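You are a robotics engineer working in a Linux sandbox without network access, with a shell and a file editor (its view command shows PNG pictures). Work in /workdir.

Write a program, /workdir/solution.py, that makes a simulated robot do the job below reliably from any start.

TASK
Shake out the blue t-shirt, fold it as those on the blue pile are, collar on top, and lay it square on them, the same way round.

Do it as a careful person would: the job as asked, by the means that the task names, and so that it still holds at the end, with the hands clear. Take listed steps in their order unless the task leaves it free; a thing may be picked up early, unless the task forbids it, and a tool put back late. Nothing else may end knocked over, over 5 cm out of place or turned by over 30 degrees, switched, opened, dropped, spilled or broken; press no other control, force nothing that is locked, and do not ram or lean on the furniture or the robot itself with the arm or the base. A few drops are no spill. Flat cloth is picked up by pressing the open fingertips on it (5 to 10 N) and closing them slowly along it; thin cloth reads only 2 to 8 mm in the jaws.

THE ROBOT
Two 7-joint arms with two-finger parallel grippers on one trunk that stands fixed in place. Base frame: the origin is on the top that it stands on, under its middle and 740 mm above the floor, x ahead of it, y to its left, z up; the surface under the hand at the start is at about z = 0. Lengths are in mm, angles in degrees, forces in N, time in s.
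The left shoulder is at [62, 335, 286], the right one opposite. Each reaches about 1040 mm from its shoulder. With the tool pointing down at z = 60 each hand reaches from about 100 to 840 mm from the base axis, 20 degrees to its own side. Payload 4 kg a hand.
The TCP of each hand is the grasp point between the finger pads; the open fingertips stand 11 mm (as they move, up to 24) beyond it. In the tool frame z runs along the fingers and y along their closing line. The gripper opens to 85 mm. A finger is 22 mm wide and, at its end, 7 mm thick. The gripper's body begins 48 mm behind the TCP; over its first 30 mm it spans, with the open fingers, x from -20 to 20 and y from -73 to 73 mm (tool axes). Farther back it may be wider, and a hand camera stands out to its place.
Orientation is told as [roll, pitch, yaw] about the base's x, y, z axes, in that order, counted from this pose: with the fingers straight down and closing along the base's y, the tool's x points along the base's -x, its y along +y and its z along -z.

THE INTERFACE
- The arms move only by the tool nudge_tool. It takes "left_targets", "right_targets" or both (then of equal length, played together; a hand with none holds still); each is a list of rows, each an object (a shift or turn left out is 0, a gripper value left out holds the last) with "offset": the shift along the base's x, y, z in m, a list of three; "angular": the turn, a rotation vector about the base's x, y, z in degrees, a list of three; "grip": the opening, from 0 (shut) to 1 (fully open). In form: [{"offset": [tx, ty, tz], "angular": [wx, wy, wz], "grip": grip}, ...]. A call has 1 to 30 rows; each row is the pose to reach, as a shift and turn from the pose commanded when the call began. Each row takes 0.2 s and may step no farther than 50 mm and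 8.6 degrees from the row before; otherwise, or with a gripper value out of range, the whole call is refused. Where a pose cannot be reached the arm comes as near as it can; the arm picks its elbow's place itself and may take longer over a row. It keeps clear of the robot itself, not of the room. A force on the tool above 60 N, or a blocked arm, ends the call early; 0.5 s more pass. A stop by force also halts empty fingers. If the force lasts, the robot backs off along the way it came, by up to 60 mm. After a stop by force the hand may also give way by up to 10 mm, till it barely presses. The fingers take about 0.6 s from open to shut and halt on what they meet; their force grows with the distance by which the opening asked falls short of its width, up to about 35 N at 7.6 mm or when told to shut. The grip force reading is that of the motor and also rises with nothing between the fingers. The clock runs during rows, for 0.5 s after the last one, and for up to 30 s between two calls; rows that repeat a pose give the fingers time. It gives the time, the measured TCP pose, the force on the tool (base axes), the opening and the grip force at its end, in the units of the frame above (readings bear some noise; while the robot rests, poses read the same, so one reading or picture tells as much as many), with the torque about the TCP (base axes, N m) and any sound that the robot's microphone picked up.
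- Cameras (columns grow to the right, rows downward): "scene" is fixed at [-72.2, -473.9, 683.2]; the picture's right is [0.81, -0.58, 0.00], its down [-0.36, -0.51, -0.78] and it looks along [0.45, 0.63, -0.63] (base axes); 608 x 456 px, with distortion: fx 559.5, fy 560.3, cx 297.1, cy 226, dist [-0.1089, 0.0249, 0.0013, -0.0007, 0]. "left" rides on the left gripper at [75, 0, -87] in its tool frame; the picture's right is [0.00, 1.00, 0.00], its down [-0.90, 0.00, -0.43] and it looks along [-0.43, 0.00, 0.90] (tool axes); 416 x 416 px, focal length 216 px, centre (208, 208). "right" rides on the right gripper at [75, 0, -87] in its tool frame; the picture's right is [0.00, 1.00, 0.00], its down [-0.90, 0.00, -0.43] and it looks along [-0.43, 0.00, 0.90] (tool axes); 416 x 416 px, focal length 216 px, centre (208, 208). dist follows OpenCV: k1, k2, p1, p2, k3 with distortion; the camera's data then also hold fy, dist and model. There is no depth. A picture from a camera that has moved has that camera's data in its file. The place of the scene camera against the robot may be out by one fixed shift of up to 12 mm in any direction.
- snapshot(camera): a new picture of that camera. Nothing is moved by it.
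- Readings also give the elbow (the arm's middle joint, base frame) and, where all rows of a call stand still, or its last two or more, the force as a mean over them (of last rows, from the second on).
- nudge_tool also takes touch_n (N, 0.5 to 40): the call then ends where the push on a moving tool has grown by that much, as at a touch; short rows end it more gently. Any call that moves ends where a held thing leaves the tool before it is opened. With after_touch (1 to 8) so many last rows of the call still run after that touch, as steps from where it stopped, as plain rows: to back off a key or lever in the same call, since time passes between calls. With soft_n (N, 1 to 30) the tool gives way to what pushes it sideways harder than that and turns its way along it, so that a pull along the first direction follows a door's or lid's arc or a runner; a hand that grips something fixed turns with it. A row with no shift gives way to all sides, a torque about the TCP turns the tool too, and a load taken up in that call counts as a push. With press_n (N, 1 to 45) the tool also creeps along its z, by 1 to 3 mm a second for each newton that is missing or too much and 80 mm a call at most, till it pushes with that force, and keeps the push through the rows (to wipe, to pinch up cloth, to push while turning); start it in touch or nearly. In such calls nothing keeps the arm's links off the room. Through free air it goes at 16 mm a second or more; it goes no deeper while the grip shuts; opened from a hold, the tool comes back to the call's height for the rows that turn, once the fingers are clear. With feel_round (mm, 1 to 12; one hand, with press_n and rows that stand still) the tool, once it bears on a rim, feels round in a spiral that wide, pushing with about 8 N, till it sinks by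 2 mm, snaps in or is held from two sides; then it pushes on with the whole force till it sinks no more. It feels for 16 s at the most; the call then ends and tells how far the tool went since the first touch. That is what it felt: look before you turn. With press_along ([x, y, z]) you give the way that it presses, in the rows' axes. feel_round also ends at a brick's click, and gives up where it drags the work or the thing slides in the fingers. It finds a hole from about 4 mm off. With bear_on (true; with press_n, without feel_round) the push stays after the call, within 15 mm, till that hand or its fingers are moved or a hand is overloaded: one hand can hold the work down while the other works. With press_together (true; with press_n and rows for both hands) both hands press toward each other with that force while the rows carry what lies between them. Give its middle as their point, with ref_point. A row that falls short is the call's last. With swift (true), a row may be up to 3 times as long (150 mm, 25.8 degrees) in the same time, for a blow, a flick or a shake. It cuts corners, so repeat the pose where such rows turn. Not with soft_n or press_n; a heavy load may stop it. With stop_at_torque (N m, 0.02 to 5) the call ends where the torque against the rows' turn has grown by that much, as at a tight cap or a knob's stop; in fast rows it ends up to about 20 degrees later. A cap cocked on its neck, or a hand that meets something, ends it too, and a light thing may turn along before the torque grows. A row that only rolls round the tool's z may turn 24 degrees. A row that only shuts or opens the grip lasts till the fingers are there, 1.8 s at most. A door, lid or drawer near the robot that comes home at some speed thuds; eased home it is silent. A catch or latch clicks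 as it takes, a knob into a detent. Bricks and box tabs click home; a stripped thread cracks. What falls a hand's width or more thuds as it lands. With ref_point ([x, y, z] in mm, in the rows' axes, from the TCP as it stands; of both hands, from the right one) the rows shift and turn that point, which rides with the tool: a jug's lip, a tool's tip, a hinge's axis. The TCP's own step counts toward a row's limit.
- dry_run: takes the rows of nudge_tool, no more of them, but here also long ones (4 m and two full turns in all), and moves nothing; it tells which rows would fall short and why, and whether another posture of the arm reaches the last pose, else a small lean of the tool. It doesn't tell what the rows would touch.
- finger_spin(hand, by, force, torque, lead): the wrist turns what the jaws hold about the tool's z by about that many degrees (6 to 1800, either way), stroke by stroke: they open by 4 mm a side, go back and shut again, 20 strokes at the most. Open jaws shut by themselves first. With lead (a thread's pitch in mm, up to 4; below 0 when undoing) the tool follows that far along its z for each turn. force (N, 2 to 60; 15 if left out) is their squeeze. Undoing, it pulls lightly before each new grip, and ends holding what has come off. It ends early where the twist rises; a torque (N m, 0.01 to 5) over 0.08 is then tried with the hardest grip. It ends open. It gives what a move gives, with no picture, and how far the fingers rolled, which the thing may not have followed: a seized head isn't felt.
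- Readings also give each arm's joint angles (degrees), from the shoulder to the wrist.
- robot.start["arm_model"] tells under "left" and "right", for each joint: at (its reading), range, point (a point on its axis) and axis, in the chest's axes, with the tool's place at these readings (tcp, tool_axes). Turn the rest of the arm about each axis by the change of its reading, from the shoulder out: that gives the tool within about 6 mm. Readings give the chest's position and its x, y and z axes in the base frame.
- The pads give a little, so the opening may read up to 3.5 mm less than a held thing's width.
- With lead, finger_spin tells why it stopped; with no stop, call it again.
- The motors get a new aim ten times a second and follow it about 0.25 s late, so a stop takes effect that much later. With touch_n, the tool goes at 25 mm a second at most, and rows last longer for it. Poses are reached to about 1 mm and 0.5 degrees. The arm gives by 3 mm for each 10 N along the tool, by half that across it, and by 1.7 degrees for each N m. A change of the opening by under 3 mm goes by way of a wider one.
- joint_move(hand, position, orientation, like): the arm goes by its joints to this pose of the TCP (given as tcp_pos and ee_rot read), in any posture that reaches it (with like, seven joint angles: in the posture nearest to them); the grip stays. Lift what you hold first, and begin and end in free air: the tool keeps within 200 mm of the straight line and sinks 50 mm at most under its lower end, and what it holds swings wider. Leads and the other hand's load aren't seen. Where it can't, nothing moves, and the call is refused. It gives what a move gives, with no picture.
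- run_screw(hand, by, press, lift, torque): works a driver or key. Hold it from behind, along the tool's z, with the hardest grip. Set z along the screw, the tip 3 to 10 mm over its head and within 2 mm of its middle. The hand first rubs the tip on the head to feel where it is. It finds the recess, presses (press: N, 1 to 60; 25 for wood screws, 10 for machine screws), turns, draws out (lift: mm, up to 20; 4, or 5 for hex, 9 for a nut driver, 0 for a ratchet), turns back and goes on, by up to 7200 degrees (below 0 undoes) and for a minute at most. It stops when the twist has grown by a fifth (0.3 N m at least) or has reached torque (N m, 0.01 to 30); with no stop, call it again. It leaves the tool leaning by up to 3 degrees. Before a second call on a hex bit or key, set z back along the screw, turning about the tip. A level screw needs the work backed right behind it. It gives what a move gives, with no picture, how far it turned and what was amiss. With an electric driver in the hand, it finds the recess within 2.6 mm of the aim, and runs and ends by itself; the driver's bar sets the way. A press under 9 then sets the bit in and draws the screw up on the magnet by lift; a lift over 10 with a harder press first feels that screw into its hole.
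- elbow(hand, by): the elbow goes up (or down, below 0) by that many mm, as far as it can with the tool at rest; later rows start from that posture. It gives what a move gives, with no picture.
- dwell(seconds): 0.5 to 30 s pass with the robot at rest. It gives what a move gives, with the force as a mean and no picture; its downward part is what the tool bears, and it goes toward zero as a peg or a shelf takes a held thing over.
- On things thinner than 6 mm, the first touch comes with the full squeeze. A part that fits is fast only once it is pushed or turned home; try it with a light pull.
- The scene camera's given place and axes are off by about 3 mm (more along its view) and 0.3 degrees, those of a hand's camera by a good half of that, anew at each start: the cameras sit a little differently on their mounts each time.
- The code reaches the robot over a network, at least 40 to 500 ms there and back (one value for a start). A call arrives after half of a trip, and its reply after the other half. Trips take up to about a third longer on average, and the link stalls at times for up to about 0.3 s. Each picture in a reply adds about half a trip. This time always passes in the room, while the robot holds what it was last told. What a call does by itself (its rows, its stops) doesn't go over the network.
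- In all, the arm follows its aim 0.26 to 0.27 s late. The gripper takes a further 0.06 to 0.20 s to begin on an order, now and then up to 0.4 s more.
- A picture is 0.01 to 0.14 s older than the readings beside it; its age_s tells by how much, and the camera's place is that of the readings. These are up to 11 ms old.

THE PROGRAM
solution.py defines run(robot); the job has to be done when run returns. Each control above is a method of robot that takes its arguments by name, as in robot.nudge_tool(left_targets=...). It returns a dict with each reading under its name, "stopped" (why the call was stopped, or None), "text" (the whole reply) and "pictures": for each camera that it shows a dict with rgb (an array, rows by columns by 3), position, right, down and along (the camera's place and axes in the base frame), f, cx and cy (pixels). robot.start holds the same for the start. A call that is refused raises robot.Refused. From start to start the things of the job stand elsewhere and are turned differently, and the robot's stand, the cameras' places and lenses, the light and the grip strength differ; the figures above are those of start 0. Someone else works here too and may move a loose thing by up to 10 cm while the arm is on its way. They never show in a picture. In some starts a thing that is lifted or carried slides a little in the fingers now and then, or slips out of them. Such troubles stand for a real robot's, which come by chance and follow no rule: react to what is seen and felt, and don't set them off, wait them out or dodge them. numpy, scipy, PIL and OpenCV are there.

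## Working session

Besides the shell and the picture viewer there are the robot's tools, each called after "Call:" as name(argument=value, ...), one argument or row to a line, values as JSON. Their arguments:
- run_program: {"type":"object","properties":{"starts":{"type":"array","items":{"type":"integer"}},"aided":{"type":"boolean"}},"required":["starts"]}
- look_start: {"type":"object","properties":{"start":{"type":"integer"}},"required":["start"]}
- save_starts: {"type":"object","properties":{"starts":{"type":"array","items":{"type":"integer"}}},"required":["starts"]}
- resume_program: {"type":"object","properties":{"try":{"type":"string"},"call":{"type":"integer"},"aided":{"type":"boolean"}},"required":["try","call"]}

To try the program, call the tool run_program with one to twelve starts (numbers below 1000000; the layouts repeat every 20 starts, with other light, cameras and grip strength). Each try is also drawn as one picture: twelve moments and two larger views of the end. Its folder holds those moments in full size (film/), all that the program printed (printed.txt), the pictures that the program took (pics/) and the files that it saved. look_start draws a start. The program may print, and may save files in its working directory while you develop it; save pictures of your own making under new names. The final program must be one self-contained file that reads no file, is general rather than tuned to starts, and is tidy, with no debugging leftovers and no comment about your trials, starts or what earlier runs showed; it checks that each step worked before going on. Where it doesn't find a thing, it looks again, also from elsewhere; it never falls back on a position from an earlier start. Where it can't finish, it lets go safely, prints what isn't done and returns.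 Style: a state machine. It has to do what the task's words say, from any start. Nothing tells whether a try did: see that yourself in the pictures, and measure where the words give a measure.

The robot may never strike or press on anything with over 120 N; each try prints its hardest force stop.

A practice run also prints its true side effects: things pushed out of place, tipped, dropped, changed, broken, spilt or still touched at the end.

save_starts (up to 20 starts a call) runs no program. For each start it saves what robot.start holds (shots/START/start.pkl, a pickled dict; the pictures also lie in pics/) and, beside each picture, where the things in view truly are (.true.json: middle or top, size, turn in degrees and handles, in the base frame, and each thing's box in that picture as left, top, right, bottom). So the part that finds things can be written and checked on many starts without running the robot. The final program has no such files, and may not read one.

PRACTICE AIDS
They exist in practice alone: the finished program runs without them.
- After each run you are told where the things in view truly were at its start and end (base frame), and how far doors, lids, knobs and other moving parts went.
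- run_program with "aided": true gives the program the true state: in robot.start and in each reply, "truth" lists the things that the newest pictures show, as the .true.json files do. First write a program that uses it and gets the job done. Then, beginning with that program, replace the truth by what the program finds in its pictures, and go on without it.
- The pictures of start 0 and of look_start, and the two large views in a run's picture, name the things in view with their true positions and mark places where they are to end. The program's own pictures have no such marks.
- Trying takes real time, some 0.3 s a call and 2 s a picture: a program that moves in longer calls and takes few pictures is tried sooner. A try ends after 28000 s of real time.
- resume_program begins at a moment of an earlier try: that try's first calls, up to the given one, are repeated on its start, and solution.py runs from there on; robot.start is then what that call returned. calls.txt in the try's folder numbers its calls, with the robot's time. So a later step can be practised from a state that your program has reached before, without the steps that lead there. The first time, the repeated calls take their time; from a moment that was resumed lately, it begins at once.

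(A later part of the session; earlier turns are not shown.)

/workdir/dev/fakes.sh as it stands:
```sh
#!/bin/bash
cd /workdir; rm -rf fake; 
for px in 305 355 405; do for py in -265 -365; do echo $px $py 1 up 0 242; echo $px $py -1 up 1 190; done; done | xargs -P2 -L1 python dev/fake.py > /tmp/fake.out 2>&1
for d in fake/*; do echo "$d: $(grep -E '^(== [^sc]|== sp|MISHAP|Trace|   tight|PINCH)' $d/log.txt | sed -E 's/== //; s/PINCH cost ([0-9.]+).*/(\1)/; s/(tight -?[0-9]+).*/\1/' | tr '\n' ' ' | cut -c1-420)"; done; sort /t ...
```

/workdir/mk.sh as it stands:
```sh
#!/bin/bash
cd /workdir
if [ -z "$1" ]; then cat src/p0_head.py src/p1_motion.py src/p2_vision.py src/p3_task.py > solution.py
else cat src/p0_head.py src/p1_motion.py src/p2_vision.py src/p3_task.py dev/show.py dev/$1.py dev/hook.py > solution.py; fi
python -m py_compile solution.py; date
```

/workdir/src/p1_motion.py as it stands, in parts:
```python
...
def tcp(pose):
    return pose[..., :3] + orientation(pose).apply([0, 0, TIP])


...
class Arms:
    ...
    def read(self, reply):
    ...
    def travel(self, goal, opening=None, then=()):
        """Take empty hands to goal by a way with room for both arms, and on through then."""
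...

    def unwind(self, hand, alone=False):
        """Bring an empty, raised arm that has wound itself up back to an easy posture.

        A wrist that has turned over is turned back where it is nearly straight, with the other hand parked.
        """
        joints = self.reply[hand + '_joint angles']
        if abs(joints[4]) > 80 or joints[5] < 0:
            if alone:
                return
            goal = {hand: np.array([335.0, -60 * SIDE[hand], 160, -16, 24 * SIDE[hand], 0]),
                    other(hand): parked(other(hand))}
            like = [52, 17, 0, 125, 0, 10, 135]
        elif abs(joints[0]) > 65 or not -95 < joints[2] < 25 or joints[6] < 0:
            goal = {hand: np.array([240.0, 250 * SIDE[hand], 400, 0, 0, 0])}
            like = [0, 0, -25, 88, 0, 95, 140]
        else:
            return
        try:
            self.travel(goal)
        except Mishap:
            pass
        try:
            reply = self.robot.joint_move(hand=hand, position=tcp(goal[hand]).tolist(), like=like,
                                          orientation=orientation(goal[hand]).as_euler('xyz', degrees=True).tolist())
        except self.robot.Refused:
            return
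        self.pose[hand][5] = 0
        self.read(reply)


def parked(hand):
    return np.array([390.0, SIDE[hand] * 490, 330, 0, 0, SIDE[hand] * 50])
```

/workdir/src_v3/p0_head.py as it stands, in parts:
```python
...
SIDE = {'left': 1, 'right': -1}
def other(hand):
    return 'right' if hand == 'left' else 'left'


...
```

```bash
cd /workdir && python - <<'E'
p='src/p1_motion.py'; s=open(p).read()
old=s[s.index("        joints = self.reply[hand + '_joint angles']"):s.index("        except self.robot.Refused:")]
new='''        joints = self.reply[hand + '_joint angles']
        if abs(joints[4]) > 80 or joints[5] < 0:
            if alone:
                return
            self.travel_if_possible({other(hand): parked(other(hand))})
            goal, like = np.array([335.0, -60 * SIDE[hand], 160, -16, 24 * SIDE[hand], 0]), [52, 17, 0, 125, 0, 10, 135]
        elif abs(joints[0]) > 65 or not -95 < joints[2] < 25 or joints[6] < 0:
            goal, like = np.array([240.0, 250 * SIDE[hand], 400, 0, 0, 0]), [0, 0, -25, 88, 0, 95, 140]
        else:
            return
        self.travel_if_possible({hand: goal})
        try:
            reply = self.robot.joint_move(hand=hand, position=tcp(goal).tolist(), like=like,
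                                          orientation=orientation(goal).as_euler('xyz', degrees=True).tolist())
'''
s=s.replace(old,new)
s=s.replace("""    def unwind(self, hand, alone=False):""","""    def travel_if_possible(self, goal):
        try:
            self.travel(goal)
        except Mishap:
            pass

    def unwind(self, hand, alone=False):""")
open(p,'w').write(s)
E
python - <<'E'
import re,glob
for run in ('006','009','010'):
    for d in sorted(glob.glob(f'/workdir/runs/{run}_*')):
        try: L=open(d+'/log.txt').read()
        except: continue
        w=sum(map(float,re.findall(r' w=(\d+)',L))); t=re.findall(r' t=([\d.]+)',L)
        print(d[-11:],L.split('\n')[0][-25:],t[-1],round(w),round(w/float(t[-1]),1))
E
cd /workdir; ./mk.sh v4; dev/fakes.sh
```

```text
006_start20 ANT 34 30 8 [  0. -85.] 1 286.1 5333 18.6
006_start21 NT 44 34 8 [  0. -85.] -1 289.6 5503 19.0
006_start22 ANT 28 30 8 [  0. -85.] 1 288.4 4631 16.1
006_start23 T 34 30 14 [  0. -85.] -1 284.4 5420 19.1
006_start24 NT 44 34 14 [  0. -85.] 1 286.9 4940 17.2
006_start25 T 28 30 14 [  0. -85.] -1 289.2 5286 18.3
006_start26 RIANT 34 30 8 [100 -35] 1 288.5 4444 15.4
006_start27 IANT 44 34 8 [100 -35] -1 289.5 5324 18.4
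006_start28 RIANT 28 30 8 [100 -35] 1 288.8 5216 18.1
006_start29 ANT 34 30 14 [100 -35] -1 289.7 5361 18.5
006_start32 IANT 44 34 14 [100 -35] 1 285.3 5381 18.9
006_start33 ANT 28 30 14 [100 -35] -1 290.0 4845 16.7
009_start20  Tue Dec 22 02:27:55 2026 158.4 1081 6.8
009_start24  Tue Dec 22 02:27:37 2026 270.4 1528 5.7
009_start25  Tue Dec 22 02:27:35 2026 246.6 1585 6.4
009_start26  Tue Dec 22 02:27:57 2026 325.0 1973 6.1
009_start28  Tue Dec 22 02:27:34 2026 272.3 1660 6.1
009_start33  Tue Dec 22 02:27:36 2026 334.1 2199 6.6
010_start41  Tue Dec 22 03:21:49 2026 458.9 4777 10.4
010_start42  Tue Dec 22 03:22:45 2026 459.9 5191 11.3
010_start43  Tue Dec 22 03:21:48 2026 458.3 5063 11.0
010_start44  Tue Dec 22 03:22:42 2026 459.4 5320 11.6
010_start47  Tue Dec 22 03:21:49 2026 383.7 4338 11.3
010_start49  Tue Dec 22 03:23:47 2026 459.8 5185 11.3
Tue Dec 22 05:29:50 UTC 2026
fake/f305_265_-1_up_start1: prepare lay_out shoulders 0 (3.7) lay_out hem 90 (11.9) fold_side (11.9) fold_side (13.0) fold_in_half (159.0) place (25.7) 
fake/f305_265_1_up_start0: prepare lay_out shoulders 180 (12.3) lay_out hem 90 (15.3) fold_side (17.3) fold_side (15.6) fold_in_half (159.1) place (25.7) 
fake/f305_365_-1_up_start1: prepare lay_out shoulders 0 (4.2) lay_out hem 90 (9.0) fold_side (11.7) fold_side (10.8) fold_in_half (158.6) place (23.7) 
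fake/f305_365_1_up_start0: prepare lay_out shoulders 180 (6.6) lay_out hem 90 (12.8) fold_side (13.4) fold_side (13.6) fold_in_half (158.6) place (23.7) 
fake/f355_265_-1_up_start1: prepare lay_out shoulders 0 (5.1) lay_out hem 90 (6.1) fold_side (6.0) fold_side (5.0) fold_in_half (133.2) place (23.0) 
fake/f355_265_1_up_start0: prepare lay_out shoulders 180 (14.9) lay_out hem 90 (9.8) fold_side (6.1) fold_side (6.9) fold_in_half (133.6) place (23.0) 
fake/f355_365_-1_up_start1: prepare lay_out shoulders 0 (5.3) lay_out hem 90 (4.7) fold_side (5.8) fold_side (5.5) fold_in_half (132.0) place (22.5) 
fake/f355_365_1_up_start0: prepare lay_out shoulders 180 (7.2) lay_out hem 90 (7.3) fold_side (5.9) fold_side (6.0) fold_in_half (131.8) place (22.5) 
fake/f405_265_-1_up_start1: prepare lay_out shoulders 0 (5.0) lay_out hem 90 (5.1) fold_side (3.9) fold_side (3.6) fold_in_half (123.1) place (23.0) 
fake/f405_265_1_up_start0: prepare lay_out shoulders 180 (12.8) lay_out hem 90 (8.4) fold_side (4.3) fold_side (4.6) fold_in_half (122.8) place (23.0) 
fake/f405_365_-1_up_start1: prepare lay_out shoulders 0 (6.8) lay_out hem 90 (4.0) fold_side (3.7) fold_side (3.6) fold_in_half (121.1) place (21.9) 
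fake/f405_365_1_up_start0: prepare lay_out shoulders 180 (9.1) lay_out hem 90 (6.5) fold_side (3.8) fold_side (4.0) fold_in_half (121.2) place (21.8) 
     12 The folded shirt lies square on the pile.
```

Call:
run_program(
  starts=[50,51,54,55,56,59],
)

```text
start 50: the program ran to its end; ended at 519 s after 239 calls; force stops 0; side effects: none; picture: runs/014_start50/film.png
truly, at the start (base frame, mm): blue t-shirt middle [166.0, 79.0, 22.0]; folded blue t-shirt middle [355.0, -315.0, 31.0], turned -89.0 degrees; folded blue t-shirt middle [365.0, -310.0, 10.0], turned -91.0 degrees
truly, at the end (base frame, mm): blue t-shirt middle [359.0, -314.0, 54.0]; folded blue t-shirt middle [355.0, -315.0, 31.0], turned -89.0 degrees; folded blue t-shirt middle [365.0, -311.0, 10.0], turned -91.0 degrees; yellow napkin middle [270.0, 648.0, 14.0]
To be done again: the shirt does not lie square on the pile.
take_back: the right hand has no cloth
To be done again: the shirt does not lie square on the pile.
take_back: the right hand has no cloth
To be done again: the shirt does not lie square on the pile.
take_back: the right hand has no cloth
To be done again: the shirt does not lie square on the pile.
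take_back: the right hand has no cloth
To be done again: the shirt does not lie square on the pile.
take_back: the right hand has no cloth
To be done again: the shirt does not lie square on the pile.
take_back: the right hand has no cloth

start 51: the program ran to its end; ended at 522 s after 185 calls; force stops 0; side effects: child tee is still touched; picture: runs/014_start51/film.png
truly, at the start (base frame, mm): blue t-shirt middle [189.0, 25.0, 22.0]; folded blue t-shirt middle [405.0, -315.0, 31.0], turned -89.0 degrees; folded blue t-shirt middle [415.0, -310.0, 10.0], turned -91.0 degrees
truly, at the end (base frame, mm): blue t-shirt middle [251.0, 37.0, 12.0]; folded blue t-shirt middle [415.0, -310.0, 10.0], turned -91.0 degrees; folded blue t-shirt middle [405.0, -315.0, 31.0], turned -89.0 degrees
The fold across is not neat.
spread: stopped in row 3 (left hand): the held thing left the tool; the commanded pose is now the measured one

start 54: the program ran to its end; ended at 524 s after 181 calls; force stops 0; side effects: child tee is still touched; picture: runs/014_start54/film.png
truly, at the start (base frame, mm): blue t-shirt middle [162.0, 11.0, 22.0]; folded blue t-shirt middle [405.0, -365.0, 31.0], turned -89.0 degrees; folded blue t-shirt middle [415.0, -360.0, 10.0], turned -91.0 degrees
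truly, at the end (base frame, mm): blue t-shirt middle [440.0, 40.0, 17.0]; folded blue t-shirt middle [415.0, -360.0, 10.0], turned -91.0 degrees; folded blue t-shirt middle [405.0, -365.0, 31.0], turned -89.0 degrees
take_tail: the left hand has no cloth
To be done again: the shirt does not lie square on the pile.

start 55: the program ran to its end; ended at 522 s after 195 calls; force stops 0; side effects: child tee is still touched; picture: runs/014_start55/film.png
truly, at the start (base frame, mm): blue t-shirt middle [117.0, 122.0, 22.0]; folded blue t-shirt middle [305.0, -265.0, 31.0], turned -89.0 degrees; folded blue t-shirt middle [315.0, -261.0, 10.0], turned -91.0 degrees
truly, at the end (base frame, mm): blue t-shirt middle [308.0, 372.0, 276.0]; yellow napkin middle [221.0, 698.0, 14.0]
hang_and_drag: stopped in row 4 (left hand): the held thing left the tool; the commanded pose is now the measured one
The fold across is not neat.
spread: the left hand fell short by 482 mm
spread: the left hand fell short by 489 mm
spread: the left hand fell short by 485 mm

start 56: the program ran to its end; ended at 445 s after 219 calls; force stops 0; side effects: none; picture: runs/014_start56/film.png
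truly, at the start (base frame, mm): blue t-shirt middle [172.0, 113.0, 22.0]; folded blue t-shirt middle [405.0, -265.0, 31.0], turned -89.0 degrees; folded blue t-shirt middle [415.0, -260.0, 10.0], turned -91.0 degrees
truly, at the end (base frame, mm): blue t-shirt middle [407.0, -267.0, 56.0]; folded blue t-shirt middle [405.0, -265.0, 31.0], turned -89.0 degrees; folded blue t-shirt middle [415.0, -260.0, 10.0], turned -91.0 degrees; yellow napkin middle [320.0, 698.0, 14.0]
To be done again: the shirt does not lie square on the pile.
take_back: the right hand has no cloth
To be done again: the shirt does not lie square on the pile.
take_back: the right hand has no cloth
To be done again: the shirt does not lie square on the pile.
take_back: the right hand has no cloth
To be done again: the shirt does not lie square on the pile.
take_back: the right hand has no cloth
To be done again: the shirt does not lie square on the pile.
take_back: the right hand has no cloth
To be done again: the shirt does not lie square on the pile.
take_back: the right hand has no cloth

start 59: the program ran to its end; ended at 438 s after 160 calls; force stops 0; side effects: child tee is still touched; picture: runs/014_start59/film.png
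truly, at the start (base frame, mm): blue t-shirt middle [137.0, 121.0, 22.0]; folded blue t-shirt middle [305.0, -265.0, 31.0], turned -89.0 degrees; folded blue t-shirt middle [315.0, -261.0, 10.0], turned -91.0 degrees
truly, at the end (base frame, mm): blue t-shirt middle [103.0, 92.0, 240.0]; folded blue t-shirt middle [305.0, -265.0, 31.0], turned -89.0 degrees; folded blue t-shirt middle [315.0, -261.0, 10.0], turned -91.0 degrees
hang_and_drag: stopped in row 12 (right hand): the held thing left the tool; the commanded pose is now the measured one
spread: the left hand fell short by 490 mm
spread: the left hand fell short by 493 mm
spread: the left hand fell short by 488 mm
spread: the left hand fell short by 485 mm
spread: the left hand fell short by 488 mm
```

```bash
cd /workdir; cat dev/sum.sh; dev/sum.sh 014 | cut -c1-1200; grep CHECK runs/014*/log.txt | cut -c1-200
```

```text
#!/bin/bash
for d in runs/$1_start*; do echo "--- $d  $(grep -E '^[0-9]+ ' $d/log.txt | tail -1 | grep -oE 't=[0-9.]+')"; grep -E "^(VARIANT|LOOK|MATCH|== [^sc]|== sp|== check|MISHAP|LIMIT|Traceback|REFUSED|NOTE)" $d/log.txt | sed -E 's/wall.*area/a/; s/LOOK ([0-9]+) call/\nL\1 c/; s/(MISHAP.{70}).*/\1/; s/== /→/' | tr '\n' '|' | sed 's/||/\n/g'; echo; done
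--- runs/014_start50  t=519.4
VARIANT 50 Tue Dec 22 05:32:16 2026|→prepare
L1 c 5 a 23392.0|MATCH 81 29.2 short 102.6 neck 10.0 [-19.  -9.] 19.4|→pick_up|→hang_and_drag|→take_tail
L2 c 12 a 60912.0|→hang_and_drag|→take_tail
L3 c 21 a 55776.0|→spread
L4 c 33 a 81508.0|MATCH 81 16.5 short 32.3 neck 6.4 [398. -90.] 70.4|MATCH 35 5.3 short 1.2 neck 13.4 [514. 125.] -149.3|→take_corners|→spread
L5 c 47 a 110536.0|MATCH 81 8.7 short 10.2 neck 9.6 [129.  55.] 0.1|→lay_out shoulders 90
L6 c 59 a 133892.0|MATCH 81 4.1 short 0.7 neck 2.9 [76. 47.] -1.1|→fold_side
L7 c 69 a 103892.0|MATCH 76 4.4 short 0.9 neck 2.5 [78. 43.] -0.6|→fold_side
L8 c 76 a 73964.0|MATCH 71 4.7 short 1.3 neck 3.0 [77. 47.] -2.0|→fold_in_half
L9 c 87 a 37208.0|→place|→check
L10 c 101 CHECK [([27.0, -19.0], -10.3)] over 16 the shirt does not lie square on the pile|→take_back|MISHAP in check_hold the right hand has no cloth|→recover|→prepare
L11 c 116 a 2704.0
L12 c 119 a 3516.0
L13 c 122 a 760.0
L14 c 125 a 3116.0|→check
L15 c 128 CHECK [([26.0, -22.0], -9.6)] over 16 the shirt does not lie square on the pile|→take_back|MISHAP in check_hold the right hand has no cloth|→recover|→prepare
L16 c 143 a 2560.0
L17 c 146 a 3536.0
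L18 c 149 a 780.0
L19 c 152 a 2720.0|→check
L20 c 155 CHECK [([26.0, -22.0], -9.6)] over 16 the shirt does not lie square on the pile|→take_back|MISHAP in check_hold the right hand has no cloth|→recover|→prepare
L21 c 170 a 2624.0
L22 c 173 a 3552.0
L23 c 176 a 768.0
L24 c 179 a 3216.0|→check
L25 c 182 CHECK [([26.0, -22.0], -9.4)] over 16 the shirt does not lie square on the pile|→take_back|MISHAP in check_hold the right hand has no cloth|→recover|→prepare
L26 c 197 a 2540.0
L27 c 200 a 3512.0
L28 c 203 a 760.0
L29 c 206 a 3176.0|→check
L30 c 209 CHECK [([26.0, -21.0], -9.4)] over 17 the shirt does not lie square on the pile|→take_back|MISHAP in check_hold the right hand has no cloth|→recover|→prepare
L31 c 224 a 2648.0
L32 c 227 a 3540.0
L33 c 230 a 780.0
L34 c 233 a 3128.0|→check
L35 c 236 CHECK [([26.0, -22.0], -9.5)] over 17 the shirt does not lie square on the pile|→take_back|MISHAP in check_hold the right hand has no cloth|→recover|LIMIT|
--- runs/014_start51  t=519.4
VARIANT 51 Tue Dec 22 05:31:52 2026|→prepare
L1 c 3 a 23704.0|MATCH 81 28.9 short 96.3 neck 12.9 [383. -10.] 176.5|→pick_up|→hang_and_drag|→take_tail
L2 c 10 a 49872.0|→hang_and_drag|→take_tail
L3 c 21 a 51512.0|→spread
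L4 c 33 a 103712.0|MATCH 81 11.9 short 31.5 neck 2.9 [345. 180.] -40.2|MATCH 35 1.6 short 0.6 neck 1.3 [350. 184.] -38.9|→lay_out shoulders 90
L5 c 45 a 130792.0|MATCH 81 6.3 short 3.0 neck 4.8 [134.  20.] -0.2|→lay_out hem 90
L6 c 57 a 132292.0|MATCH 81 4.7 short 0.9 neck 3.6 [106.  46.] -1.2|→fold_side
L7 c 66 a 104220.0|MATCH 76 4.7 short 0.8 neck 3.6 [109.  45.] -1.1|→fold_side
L8 c 73 a 74068.0|MATCH 71 6.1 short 1.4 neck 12.6 [136.  46.] -0.9|→fold_in_half
L9 c 86 a 40712.0|MATCH 81 26.0 short 88.3 neck 8.9 [ 222. -181.] 80.2|→pick_up|→hang_and_drag|→take_tail
L10 c 93 a 43060.0|→hang_and_drag|→take_tail
L11 c 102 a 71028.0|→spread|MISHAP in spread stopped in row 3 (left hand): the held thing left the tool;|→recover|→hang_and_drag|→take_tail
L12 c 115 a 58460.0|→spread
L13 c 127 a 91824.0|MATCH 81 12.2 short 18.1 neck 6.8 [443. 281.] -93.9|MATCH 35 4.7 short 2.0 neck 7.5 [456. 278.] -95.4|→lay_out hem 0
L14 c 142 a 135676.0|MATCH 81 6.4 short 0.5 neck 2.1 [ 367. -182.] 90.0|→lay_out shoulders 90
L15 c 155 a 137148.0|MATCH 81 5.8 short 0.7 neck 3.7 [142.  42.] -1.5|→fold_side
L16 c 163 a 105464.0|MATCH 76 5.1 short 0.8 neck 4.4 [144.  33.] -0.7|→fold_side
L17 c 172 a 75872.0|MATCH 71 5.2 short 1.3 neck 4.0 [144.  38.] -1.4|→fold_in_half
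L18 c 183 a 38656.0|→place|LIMIT|
--- runs/014_start54  t=519.9
VARIANT 54 Tue Dec 22 05:32:14 2026|→prepare
L1 c 5 a 23008.0|MATCH 81 29.2 short 102.7 neck 9.7 [-43. -24.] 2.9|→pick_up|→hang_and_drag|→take_tail
L2 c 12 a 55748.0|→hang_and_drag|→take_tail
L3 c 21 a 54664.0|MISHAP in check_hold the left hand has no cloth|→recover|→hang_and_drag|→take_tail
L4 c 34 a 52384.0|→spread
L5 c 46 a 71692.0|MATCH 81 18.3 short 46.6 neck 6.7 [438. -95.] 60.3|MATCH 35 4.1 short 2.4 neck 4.7 [373.  78.] -20.7|→take_corners|→spread
L6 c 58 a 109752.0|MATCH 81 8.4 short 10.0 neck 3.7 [219.  98.] -1.9|→lay_out shoulders 90
L7 c 70 a 124896.0|MATCH 81 3.6 short 0.4 neck 4.8 [142.  48.] -5.4|→lay_out hem 90
L8 c 82 a 133848.0|MATCH 81 5.4 short 1.1 neck 4.2 [108.  33.] -0.1|→lay_out shoulders 90
L9 c 98 a 135660.0|MATCH 81 5.1 short 0.6 neck 3.1 [137.  26.] -0.8|→fold_side
L10 c 108 a 101768.0|MATCH 76 5.3 short 2.0 neck 4.9 [138.  15.] 0.1|→fold_side
L11 c 116 a 76612.0|MATCH 71 5.3 short 1.1 neck 5.6 [138.  13.] 0.1|→fold_in_half
L12 c 131 a 37712.0|→place|→check
L13 c 143 CHECK [([29.0, 19.0], 1.7)] over 13 the shirt does not lie square on the pile|→take_back|→hang_and_drag|→take_tail
L14 c 152 a 40060.0|→hang_and_drag|→take_tail
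L15 c 161 a 48668.0|→spread
L16 c 173 a 62636.0|MATCH 81 19.1 short 35.3 neck 36.5 [ 652. -128.] 120.3|MATCH 35 3.4 short 4.4 neck 3.2 [388.   8.] 31.4|→pick_up|→hang_and_drag|→take_tail
L17 c 180 a 48068.0|LIMIT|
--- runs/014_start55  t=517.5
VARIANT 55 Tue Dec 22 05:31:52 2026|→prepare
L1 c 3 a 21792.0|MATCH 81 29.7 short 103.2 neck 17.1 [ 89. 278.] -81.0|→pick_up|→hang_and_drag|→take_tail
L2 c 10 a 51364.0|→hang_and_drag|MISHAP in hang_and_drag stopped in row 4 (left hand): the held thing left th|→recover|→prepare
L3 c 24 a 50908.0|MATCH 81 21.0 short 58.6 neck 26.7 [268. 274.] -59.1|→pick_up|→hang_and_drag|→take_tail
L4 c 31 a 66944.0|→hang_and_drag|→take_tail
L5 c 40 a 60644.0|→spread
L6 c 54 a 96264.0|MATCH 81 13.3 short 12.0 neck 21.5 [442. -98.] 110.1|MATCH 35 1.2 short 0.5 neck 1.0 [261.  -9.] 41.4|→lay_out shoulders 180
L7 c 66 a 129756.0|MATCH 81 4.9 short 0.7 neck 4.0 [311. -93.] 94.0|→lay_out hem 90
L8 c 79 a 136380.0|MATCH 81 5.0 short 0.6 neck 2.9 [ 64. 104.] -1.3|→fold_side
L9 c 90 a 109696.0|MATCH 76 4.8 short 0.4 neck 2.5 [ 67. 105.] -1.6|→fold_side
L10 c 99 a 78520.0|MATCH 71 4.9 short 0.3 neck 3.4 [ 68. 114.] -2.7|→fold_in_half
L11 c 112 a 40500.0|MATCH 81 26.2 short 81.5 neck 20.7 [356.  26.] 148.4|→pick_up|→hang_and_drag|→take_tail
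L12 c 119 a 35216.0|→hang_and_drag|→take_tail
L13 c 128 a 60876.0|→spread|MISHAP in spread the left hand fell short by 482 mm|→recover|→hang_and_drag|→take_tail
L14 c 147 a 60284.0|→spread|MISHAP in spread the left hand fell short by 489 mm|→recover|→hang_and_drag|→take_tail
L15 c 164 a 48856.0|→spread|MISHAP in spread the left hand fell short by 485 mm|→recover|→prepare
L16 c 183 a 21792.0|MATCH 81 28.9 short 98.7 neck 18.1 [ -92. -174.] 26.0|→pick_up|→hang_and_drag|→take_tail
L17 c 190 a 33732.0|→hang_and_drag|LIMIT|
--- runs/014_start56  t=445.2
VARIANT 56 Tue Dec 22 05:31:50 2026|→prepare
L1 c 5 a 24368.0|MATCH 81 29.0 short 100.3 neck 17.3 [374. 131.] -164.2|→pick_up|→hang_and_drag|→take_tail
L2 c 12 a 61944.0|→hang_and_drag|→take_tail
L3 c 21 a 68316.0|→spread
L4 c 33 a 84288.0|MATCH 81 16.6 short 22.3 neck 17.6 [528. 344.] -110.6|MATCH 35 5.3 short 0.9 neck 12.8 [561. 165.] -150.7|→take_corners|→spread
L5 c 45 a 118776.0|MATCH 81 5.3 short 5.2 neck 7.1 [200. 173.] -5.6|→lay_out shoulders 90
L6 c 57 a 132332.0|MATCH 81 5.1 short 0.7 neck 3.2 [141. 112.] -3.3|→fold_side
L7 c 65 a 109072.0|MATCH 76 5.5 short 0.4 neck 3.8 [144. 120.] -5.0|→fold_side
L8 c 74 a 77512.0|MATCH 71 5.3 short 0.5 neck 4.4 [144. 124.] -5.0|→fold_in_half
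L9 c 86 a 39040.0|→place|→check
L10 c 100 CHECK [([34.0, -37.0], -12.5)] over 19 the shirt does not lie square on the pile|→take_back|MISHAP in check_hold the right hand has no cloth|→recover|→prepare
L11 c 113 a 1280.0
L12 c 116 a 2096.0
L13 c 119 a 2508.0
L14 c 122 a 2832.0|→check
L15 c 125 CHECK [([34.0, -37.0], -12.1)] over 19 the shirt does not lie square on the pile|→take_back|MISHAP in check_hold the right hand has no cloth|→recover|→prepare
L16 c 136 a 1244.0
L17 c 139 a 2044.0
L18 c 142 a 2464.0
L19 c 145 a 2812.0|→check
L20 c 148 CHECK [([33.0, -37.0], -12.2)] over 19 the shirt does not lie square on the pile|→take_back|MISHAP in check_hold the right hand has no cloth|→recover|→prepare
L21 c 159 a 1228.0
L22 c 162 a 2112.0
L23 c 165 a 2424.0
L24 c 168 a 2840.0|→check
L25 c 171 CHECK [([33.0, -37.0], -12.3)] over 19 the shirt does not lie square on the pile|→take_back|MISHAP in check_hold the right hand has no cloth|→recover|→prepare
L26 c 182 a 1252.0
L27 c 185 a 1976.0
L28 c 188 a 2476.0
L29 c 191 a 2828.0|→check
L30 c 194 CHECK [([33.0, -37.0], -12.6)] over 19 the shirt does not lie square on the pile|→take_back|MISHAP in check_hold the right hand has no cloth|→recover|→prepare
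L31 c 205 a 1232.0
L32 c 208 a 2084.0
L33 c 211 a 2492.0
L34 c 214 a 2852.0|→check
L35 c 217 CHECK [([33.0, -37.0], -11.9)] over 19 the shirt does not lie square on the pile|→take_back|MISHAP in check_hold the right hand has no cloth|→recover|LIMIT|
--- runs/014_start59  t=437.4
VARIANT 59 Tue Dec 22 05:31:51 2026|→prepare
L1 c 3 a 22196.0|MATCH 81 29.8 short 97.8 neck 6.5 [326. 109.] 176.4|→pick_up|→hang_and_drag|→take_tail
L2 c 10 a 51976.0|→hang_and_drag|MISHAP in hang_and_drag stopped in row 12 (right hand): the held thing left |→recover|→prepare
L3 c 26 a 47800.0|MATCH 81 22.8 short 67.3 neck 19.3 [204. 431.] -46.4|→pick_up|→hang_and_drag|→take_tail
L4 c 33 a 49296.0|→hang_and_drag|→take_tail
L5 c 42 a 48688.0|→spread|MISHAP in spread the left hand fell short by 490 mm|→recover|→hang_and_drag|→take_tail
L6 c 59 a 57528.0|→spread|MISHAP in spread the left hand fell short by 493 mm|→recover|→hang_and_drag|→take_tail
L7 c 76 a 61592.0|→spread|MISHAP in spread the left hand fell short by 488 mm|→recover|→prepare
L8 c 93 a 29480.0|MATCH 81 27.7 short 96.4 neck 12.8 [276.  83.] -147.2|→pick_up|→hang_and_drag|→take_tail
L9 c 100 a 60112.0|→hang_and_drag|→take_tail
L10 c 109 a 62936.0|→spread|MISHAP in spread the left hand fell short by 485 mm|→recover|→hang_and_drag|→take_tail
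L11 c 128 a 60792.0|→spread
L12 c 140 a 85860.0|MATCH 81 16.3 short 28.8 neck 30.9 [481. 321.] -118.7|MATCH 35 4.6 short 3.9 neck 4.8 [305. -50.] 61.0|→take_corners|→spread
L13 c 152 a 107952.0|MATCH 81 9.6 short 10.8 neck 3.6 [107. 129.] -0.1|MATCH 35 4.4 short 0.8 neck 8.3 [328. -43.] 111.7|→take_corners|→spread|MISHAP in spread the left hand fell short by 488 mm|→recover|LIMIT|
runs/014_start50/log.txt:LOOK 10 call 101 CHECK [([27.0, -19.0], -10.3)] over 16 the shirt does not lie square on the pile
runs/014_start50/log.txt:LOOK 15 call 128 CHECK [([26.0, -22.0], -9.6)] over 16 the shirt does not lie square on the pile
runs/014_start50/log.txt:LOOK 20 call 155 CHECK [([26.0, -22.0], -9.6)] over 16 the shirt does not lie square on the pile
runs/014_start50/log.txt:LOOK 25 call 182 CHECK [([26.0, -22.0], -9.4)] over 16 the shirt does not lie square on the pile
runs/014_start50/log.txt:LOOK 30 call 209 CHECK [([26.0, -21.0], -9.4)] over 17 the shirt does not lie square on the pile
runs/014_start50/log.txt:LOOK 35 call 236 CHECK [([26.0, -22.0], -9.5)] over 17 the shirt does not lie square on the pile
runs/014_start54/log.txt:LOOK 13 call 143 CHECK [([29.0, 19.0], 1.7)] over 13 the shirt does not lie square on the pile
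runs/014_start56/log.txt:LOOK 10 call 100 CHECK [([34.0, -37.0], -12.5)] over 19 the shirt does not lie square on the pile
runs/014_start56/log.txt:LOOK 15 call 125 CHECK [([34.0, -37.0], -12.1)] over 19 the shirt does not lie square on the pile
runs/014_start56/log.txt:LOOK 20 call 148 CHECK [([33.0, -37.0], -12.2)] over 19 the shirt does not lie square on the pile
runs/014_start56/log.txt:LOOK 25 call 171 CHECK [([33.0, -37.0], -12.3)] over 19 the shirt does not lie square on the pile
runs/014_start56/log.txt:LOOK 30 call 194 CHECK [([33.0, -37.0], -12.6)] over 19 the shirt does not lie square on the pile
runs/014_start56/log.txt:LOOK 35 call 217 CHECK [([33.0, -37.0], -11.9)] over 19 the shirt does not lie square on the pile
```

View /workdir/runs/014_start50/film.png

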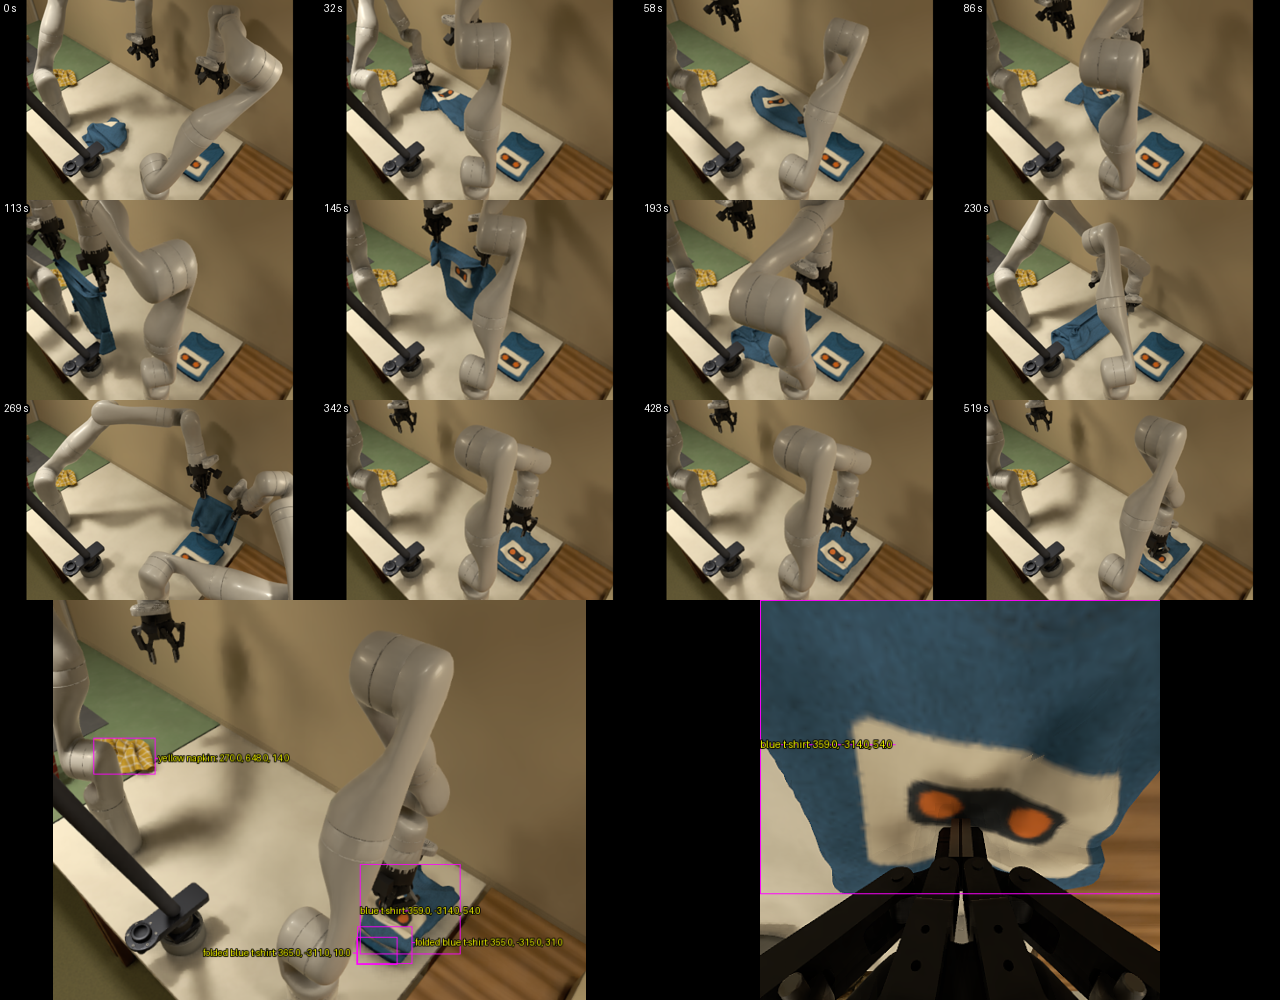

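```bash
cd /workdir && cat dev/big.py; cat dev/show.py; python dev/big.py /tmp/a.png 3 014_start50:8 014_start50:9 014_start50:10 014_start56:8 014_start56:9 014_start56:10 014_start54:11 014_start54:12 014_start54:13
```

```text
import sys,pickle,cv2,numpy as np,os
# big.py out cols run_start:k ...   high-resolution top views of looks
def top(pics,z=3,res=0.8,x0=20,x1=640,y0=-330,y1=450):
    X,Y=np.meshgrid(np.arange(x1,x0,-res),np.arange(y1,y0,-res),indexing='ij')
    out=np.zeros(X.shape+(3,),np.uint8); near=np.full(X.shape,1e9)
    for p in pics:
        d=np.stack([X,Y,0*X+z],-1)-np.array(p['position'])
        a=d@np.array(p['along']); c=(d@np.array(p['right']))/a*p['f']+p['cx']-.5; r=(d@np.array(p['down']))/a*p['f']+p['cy']-.5
        im=cv2.remap(p['rgb'],c.astype('f4'),r.astype('f4'),cv2.INTER_CUBIC)
        dist=np.hypot(d[...,0],d[...,1])+1e3*((c<0)|(c>415)|(r<0)|(r>300))
        out[dist<near]=im[dist<near]; near=np.minimum(near,dist)
    im=out[...,::-1].astype('f4'); g=215/max(60,np.percentile(im.max(2),80))
    im=np.clip(255*(im*g/255)**.7,0,255).astype('u1').copy()
    for x in range(100,x1,100):
        for y in range(-400,y1,100): cv2.drawMarker(im,(int((y1-y)/res),int((x1-x)/res)),(0,0,255) if y else (0,255,0),cv2.MARKER_CROSS,5)
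    return im
if __name__=='__main__':
    out,cols=sys.argv[1],int(sys.argv[2]); ims=[]
    for a in sys.argv[3:]:
        d,k=a.split(':'); L=pickle.load(open(f'runs/{d}/look{k}.pkl','rb'))
        im=top(L["pictures"],z=58 if L["done"]=="placed" else 3,res=max(0.8,780*cols/1960),**(dict(y0=-560,y1=220) if L["done"]=="placed" else {})); cv2.putText(im,a,(4,16),0,.55,(0,0,255),1); ims.append(im)
    rows=[np.hstack(ims[i:i+cols]) for i in range(0,len(ims),cols)]; w=rows[0].shape[1]
    cv2.imwrite(out,np.vstack([np.pad(r,((0,0),(0,w-r.shape[1]),(0,0))) for r in rows]),[cv2.IMWRITE_JPEG_QUALITY,90])
def px(p):
    return int(round(GRID_X.shape[1]-1-(p[1]-ORIGIN[1])/CELL)), int(round(GRID_X.shape[0]-1-(p[0]-ORIGIN[0])/CELL))
def canvas(plan):
    im=plan.rgb[::-1,::-1,::-1].astype(np.float32)
    g=200/max(60,np.percentile(im.max(2)[plan.seen[::-1,::-1]],80))
    return np.clip(255*(im*g/255)**.8,0,255).astype(np.uint8).copy()
def poly(im,P,c,closed=True): cv2.polylines(im,[np.array([px(p) for p in P])],closed,c,1,cv2.LINE_AA)
```

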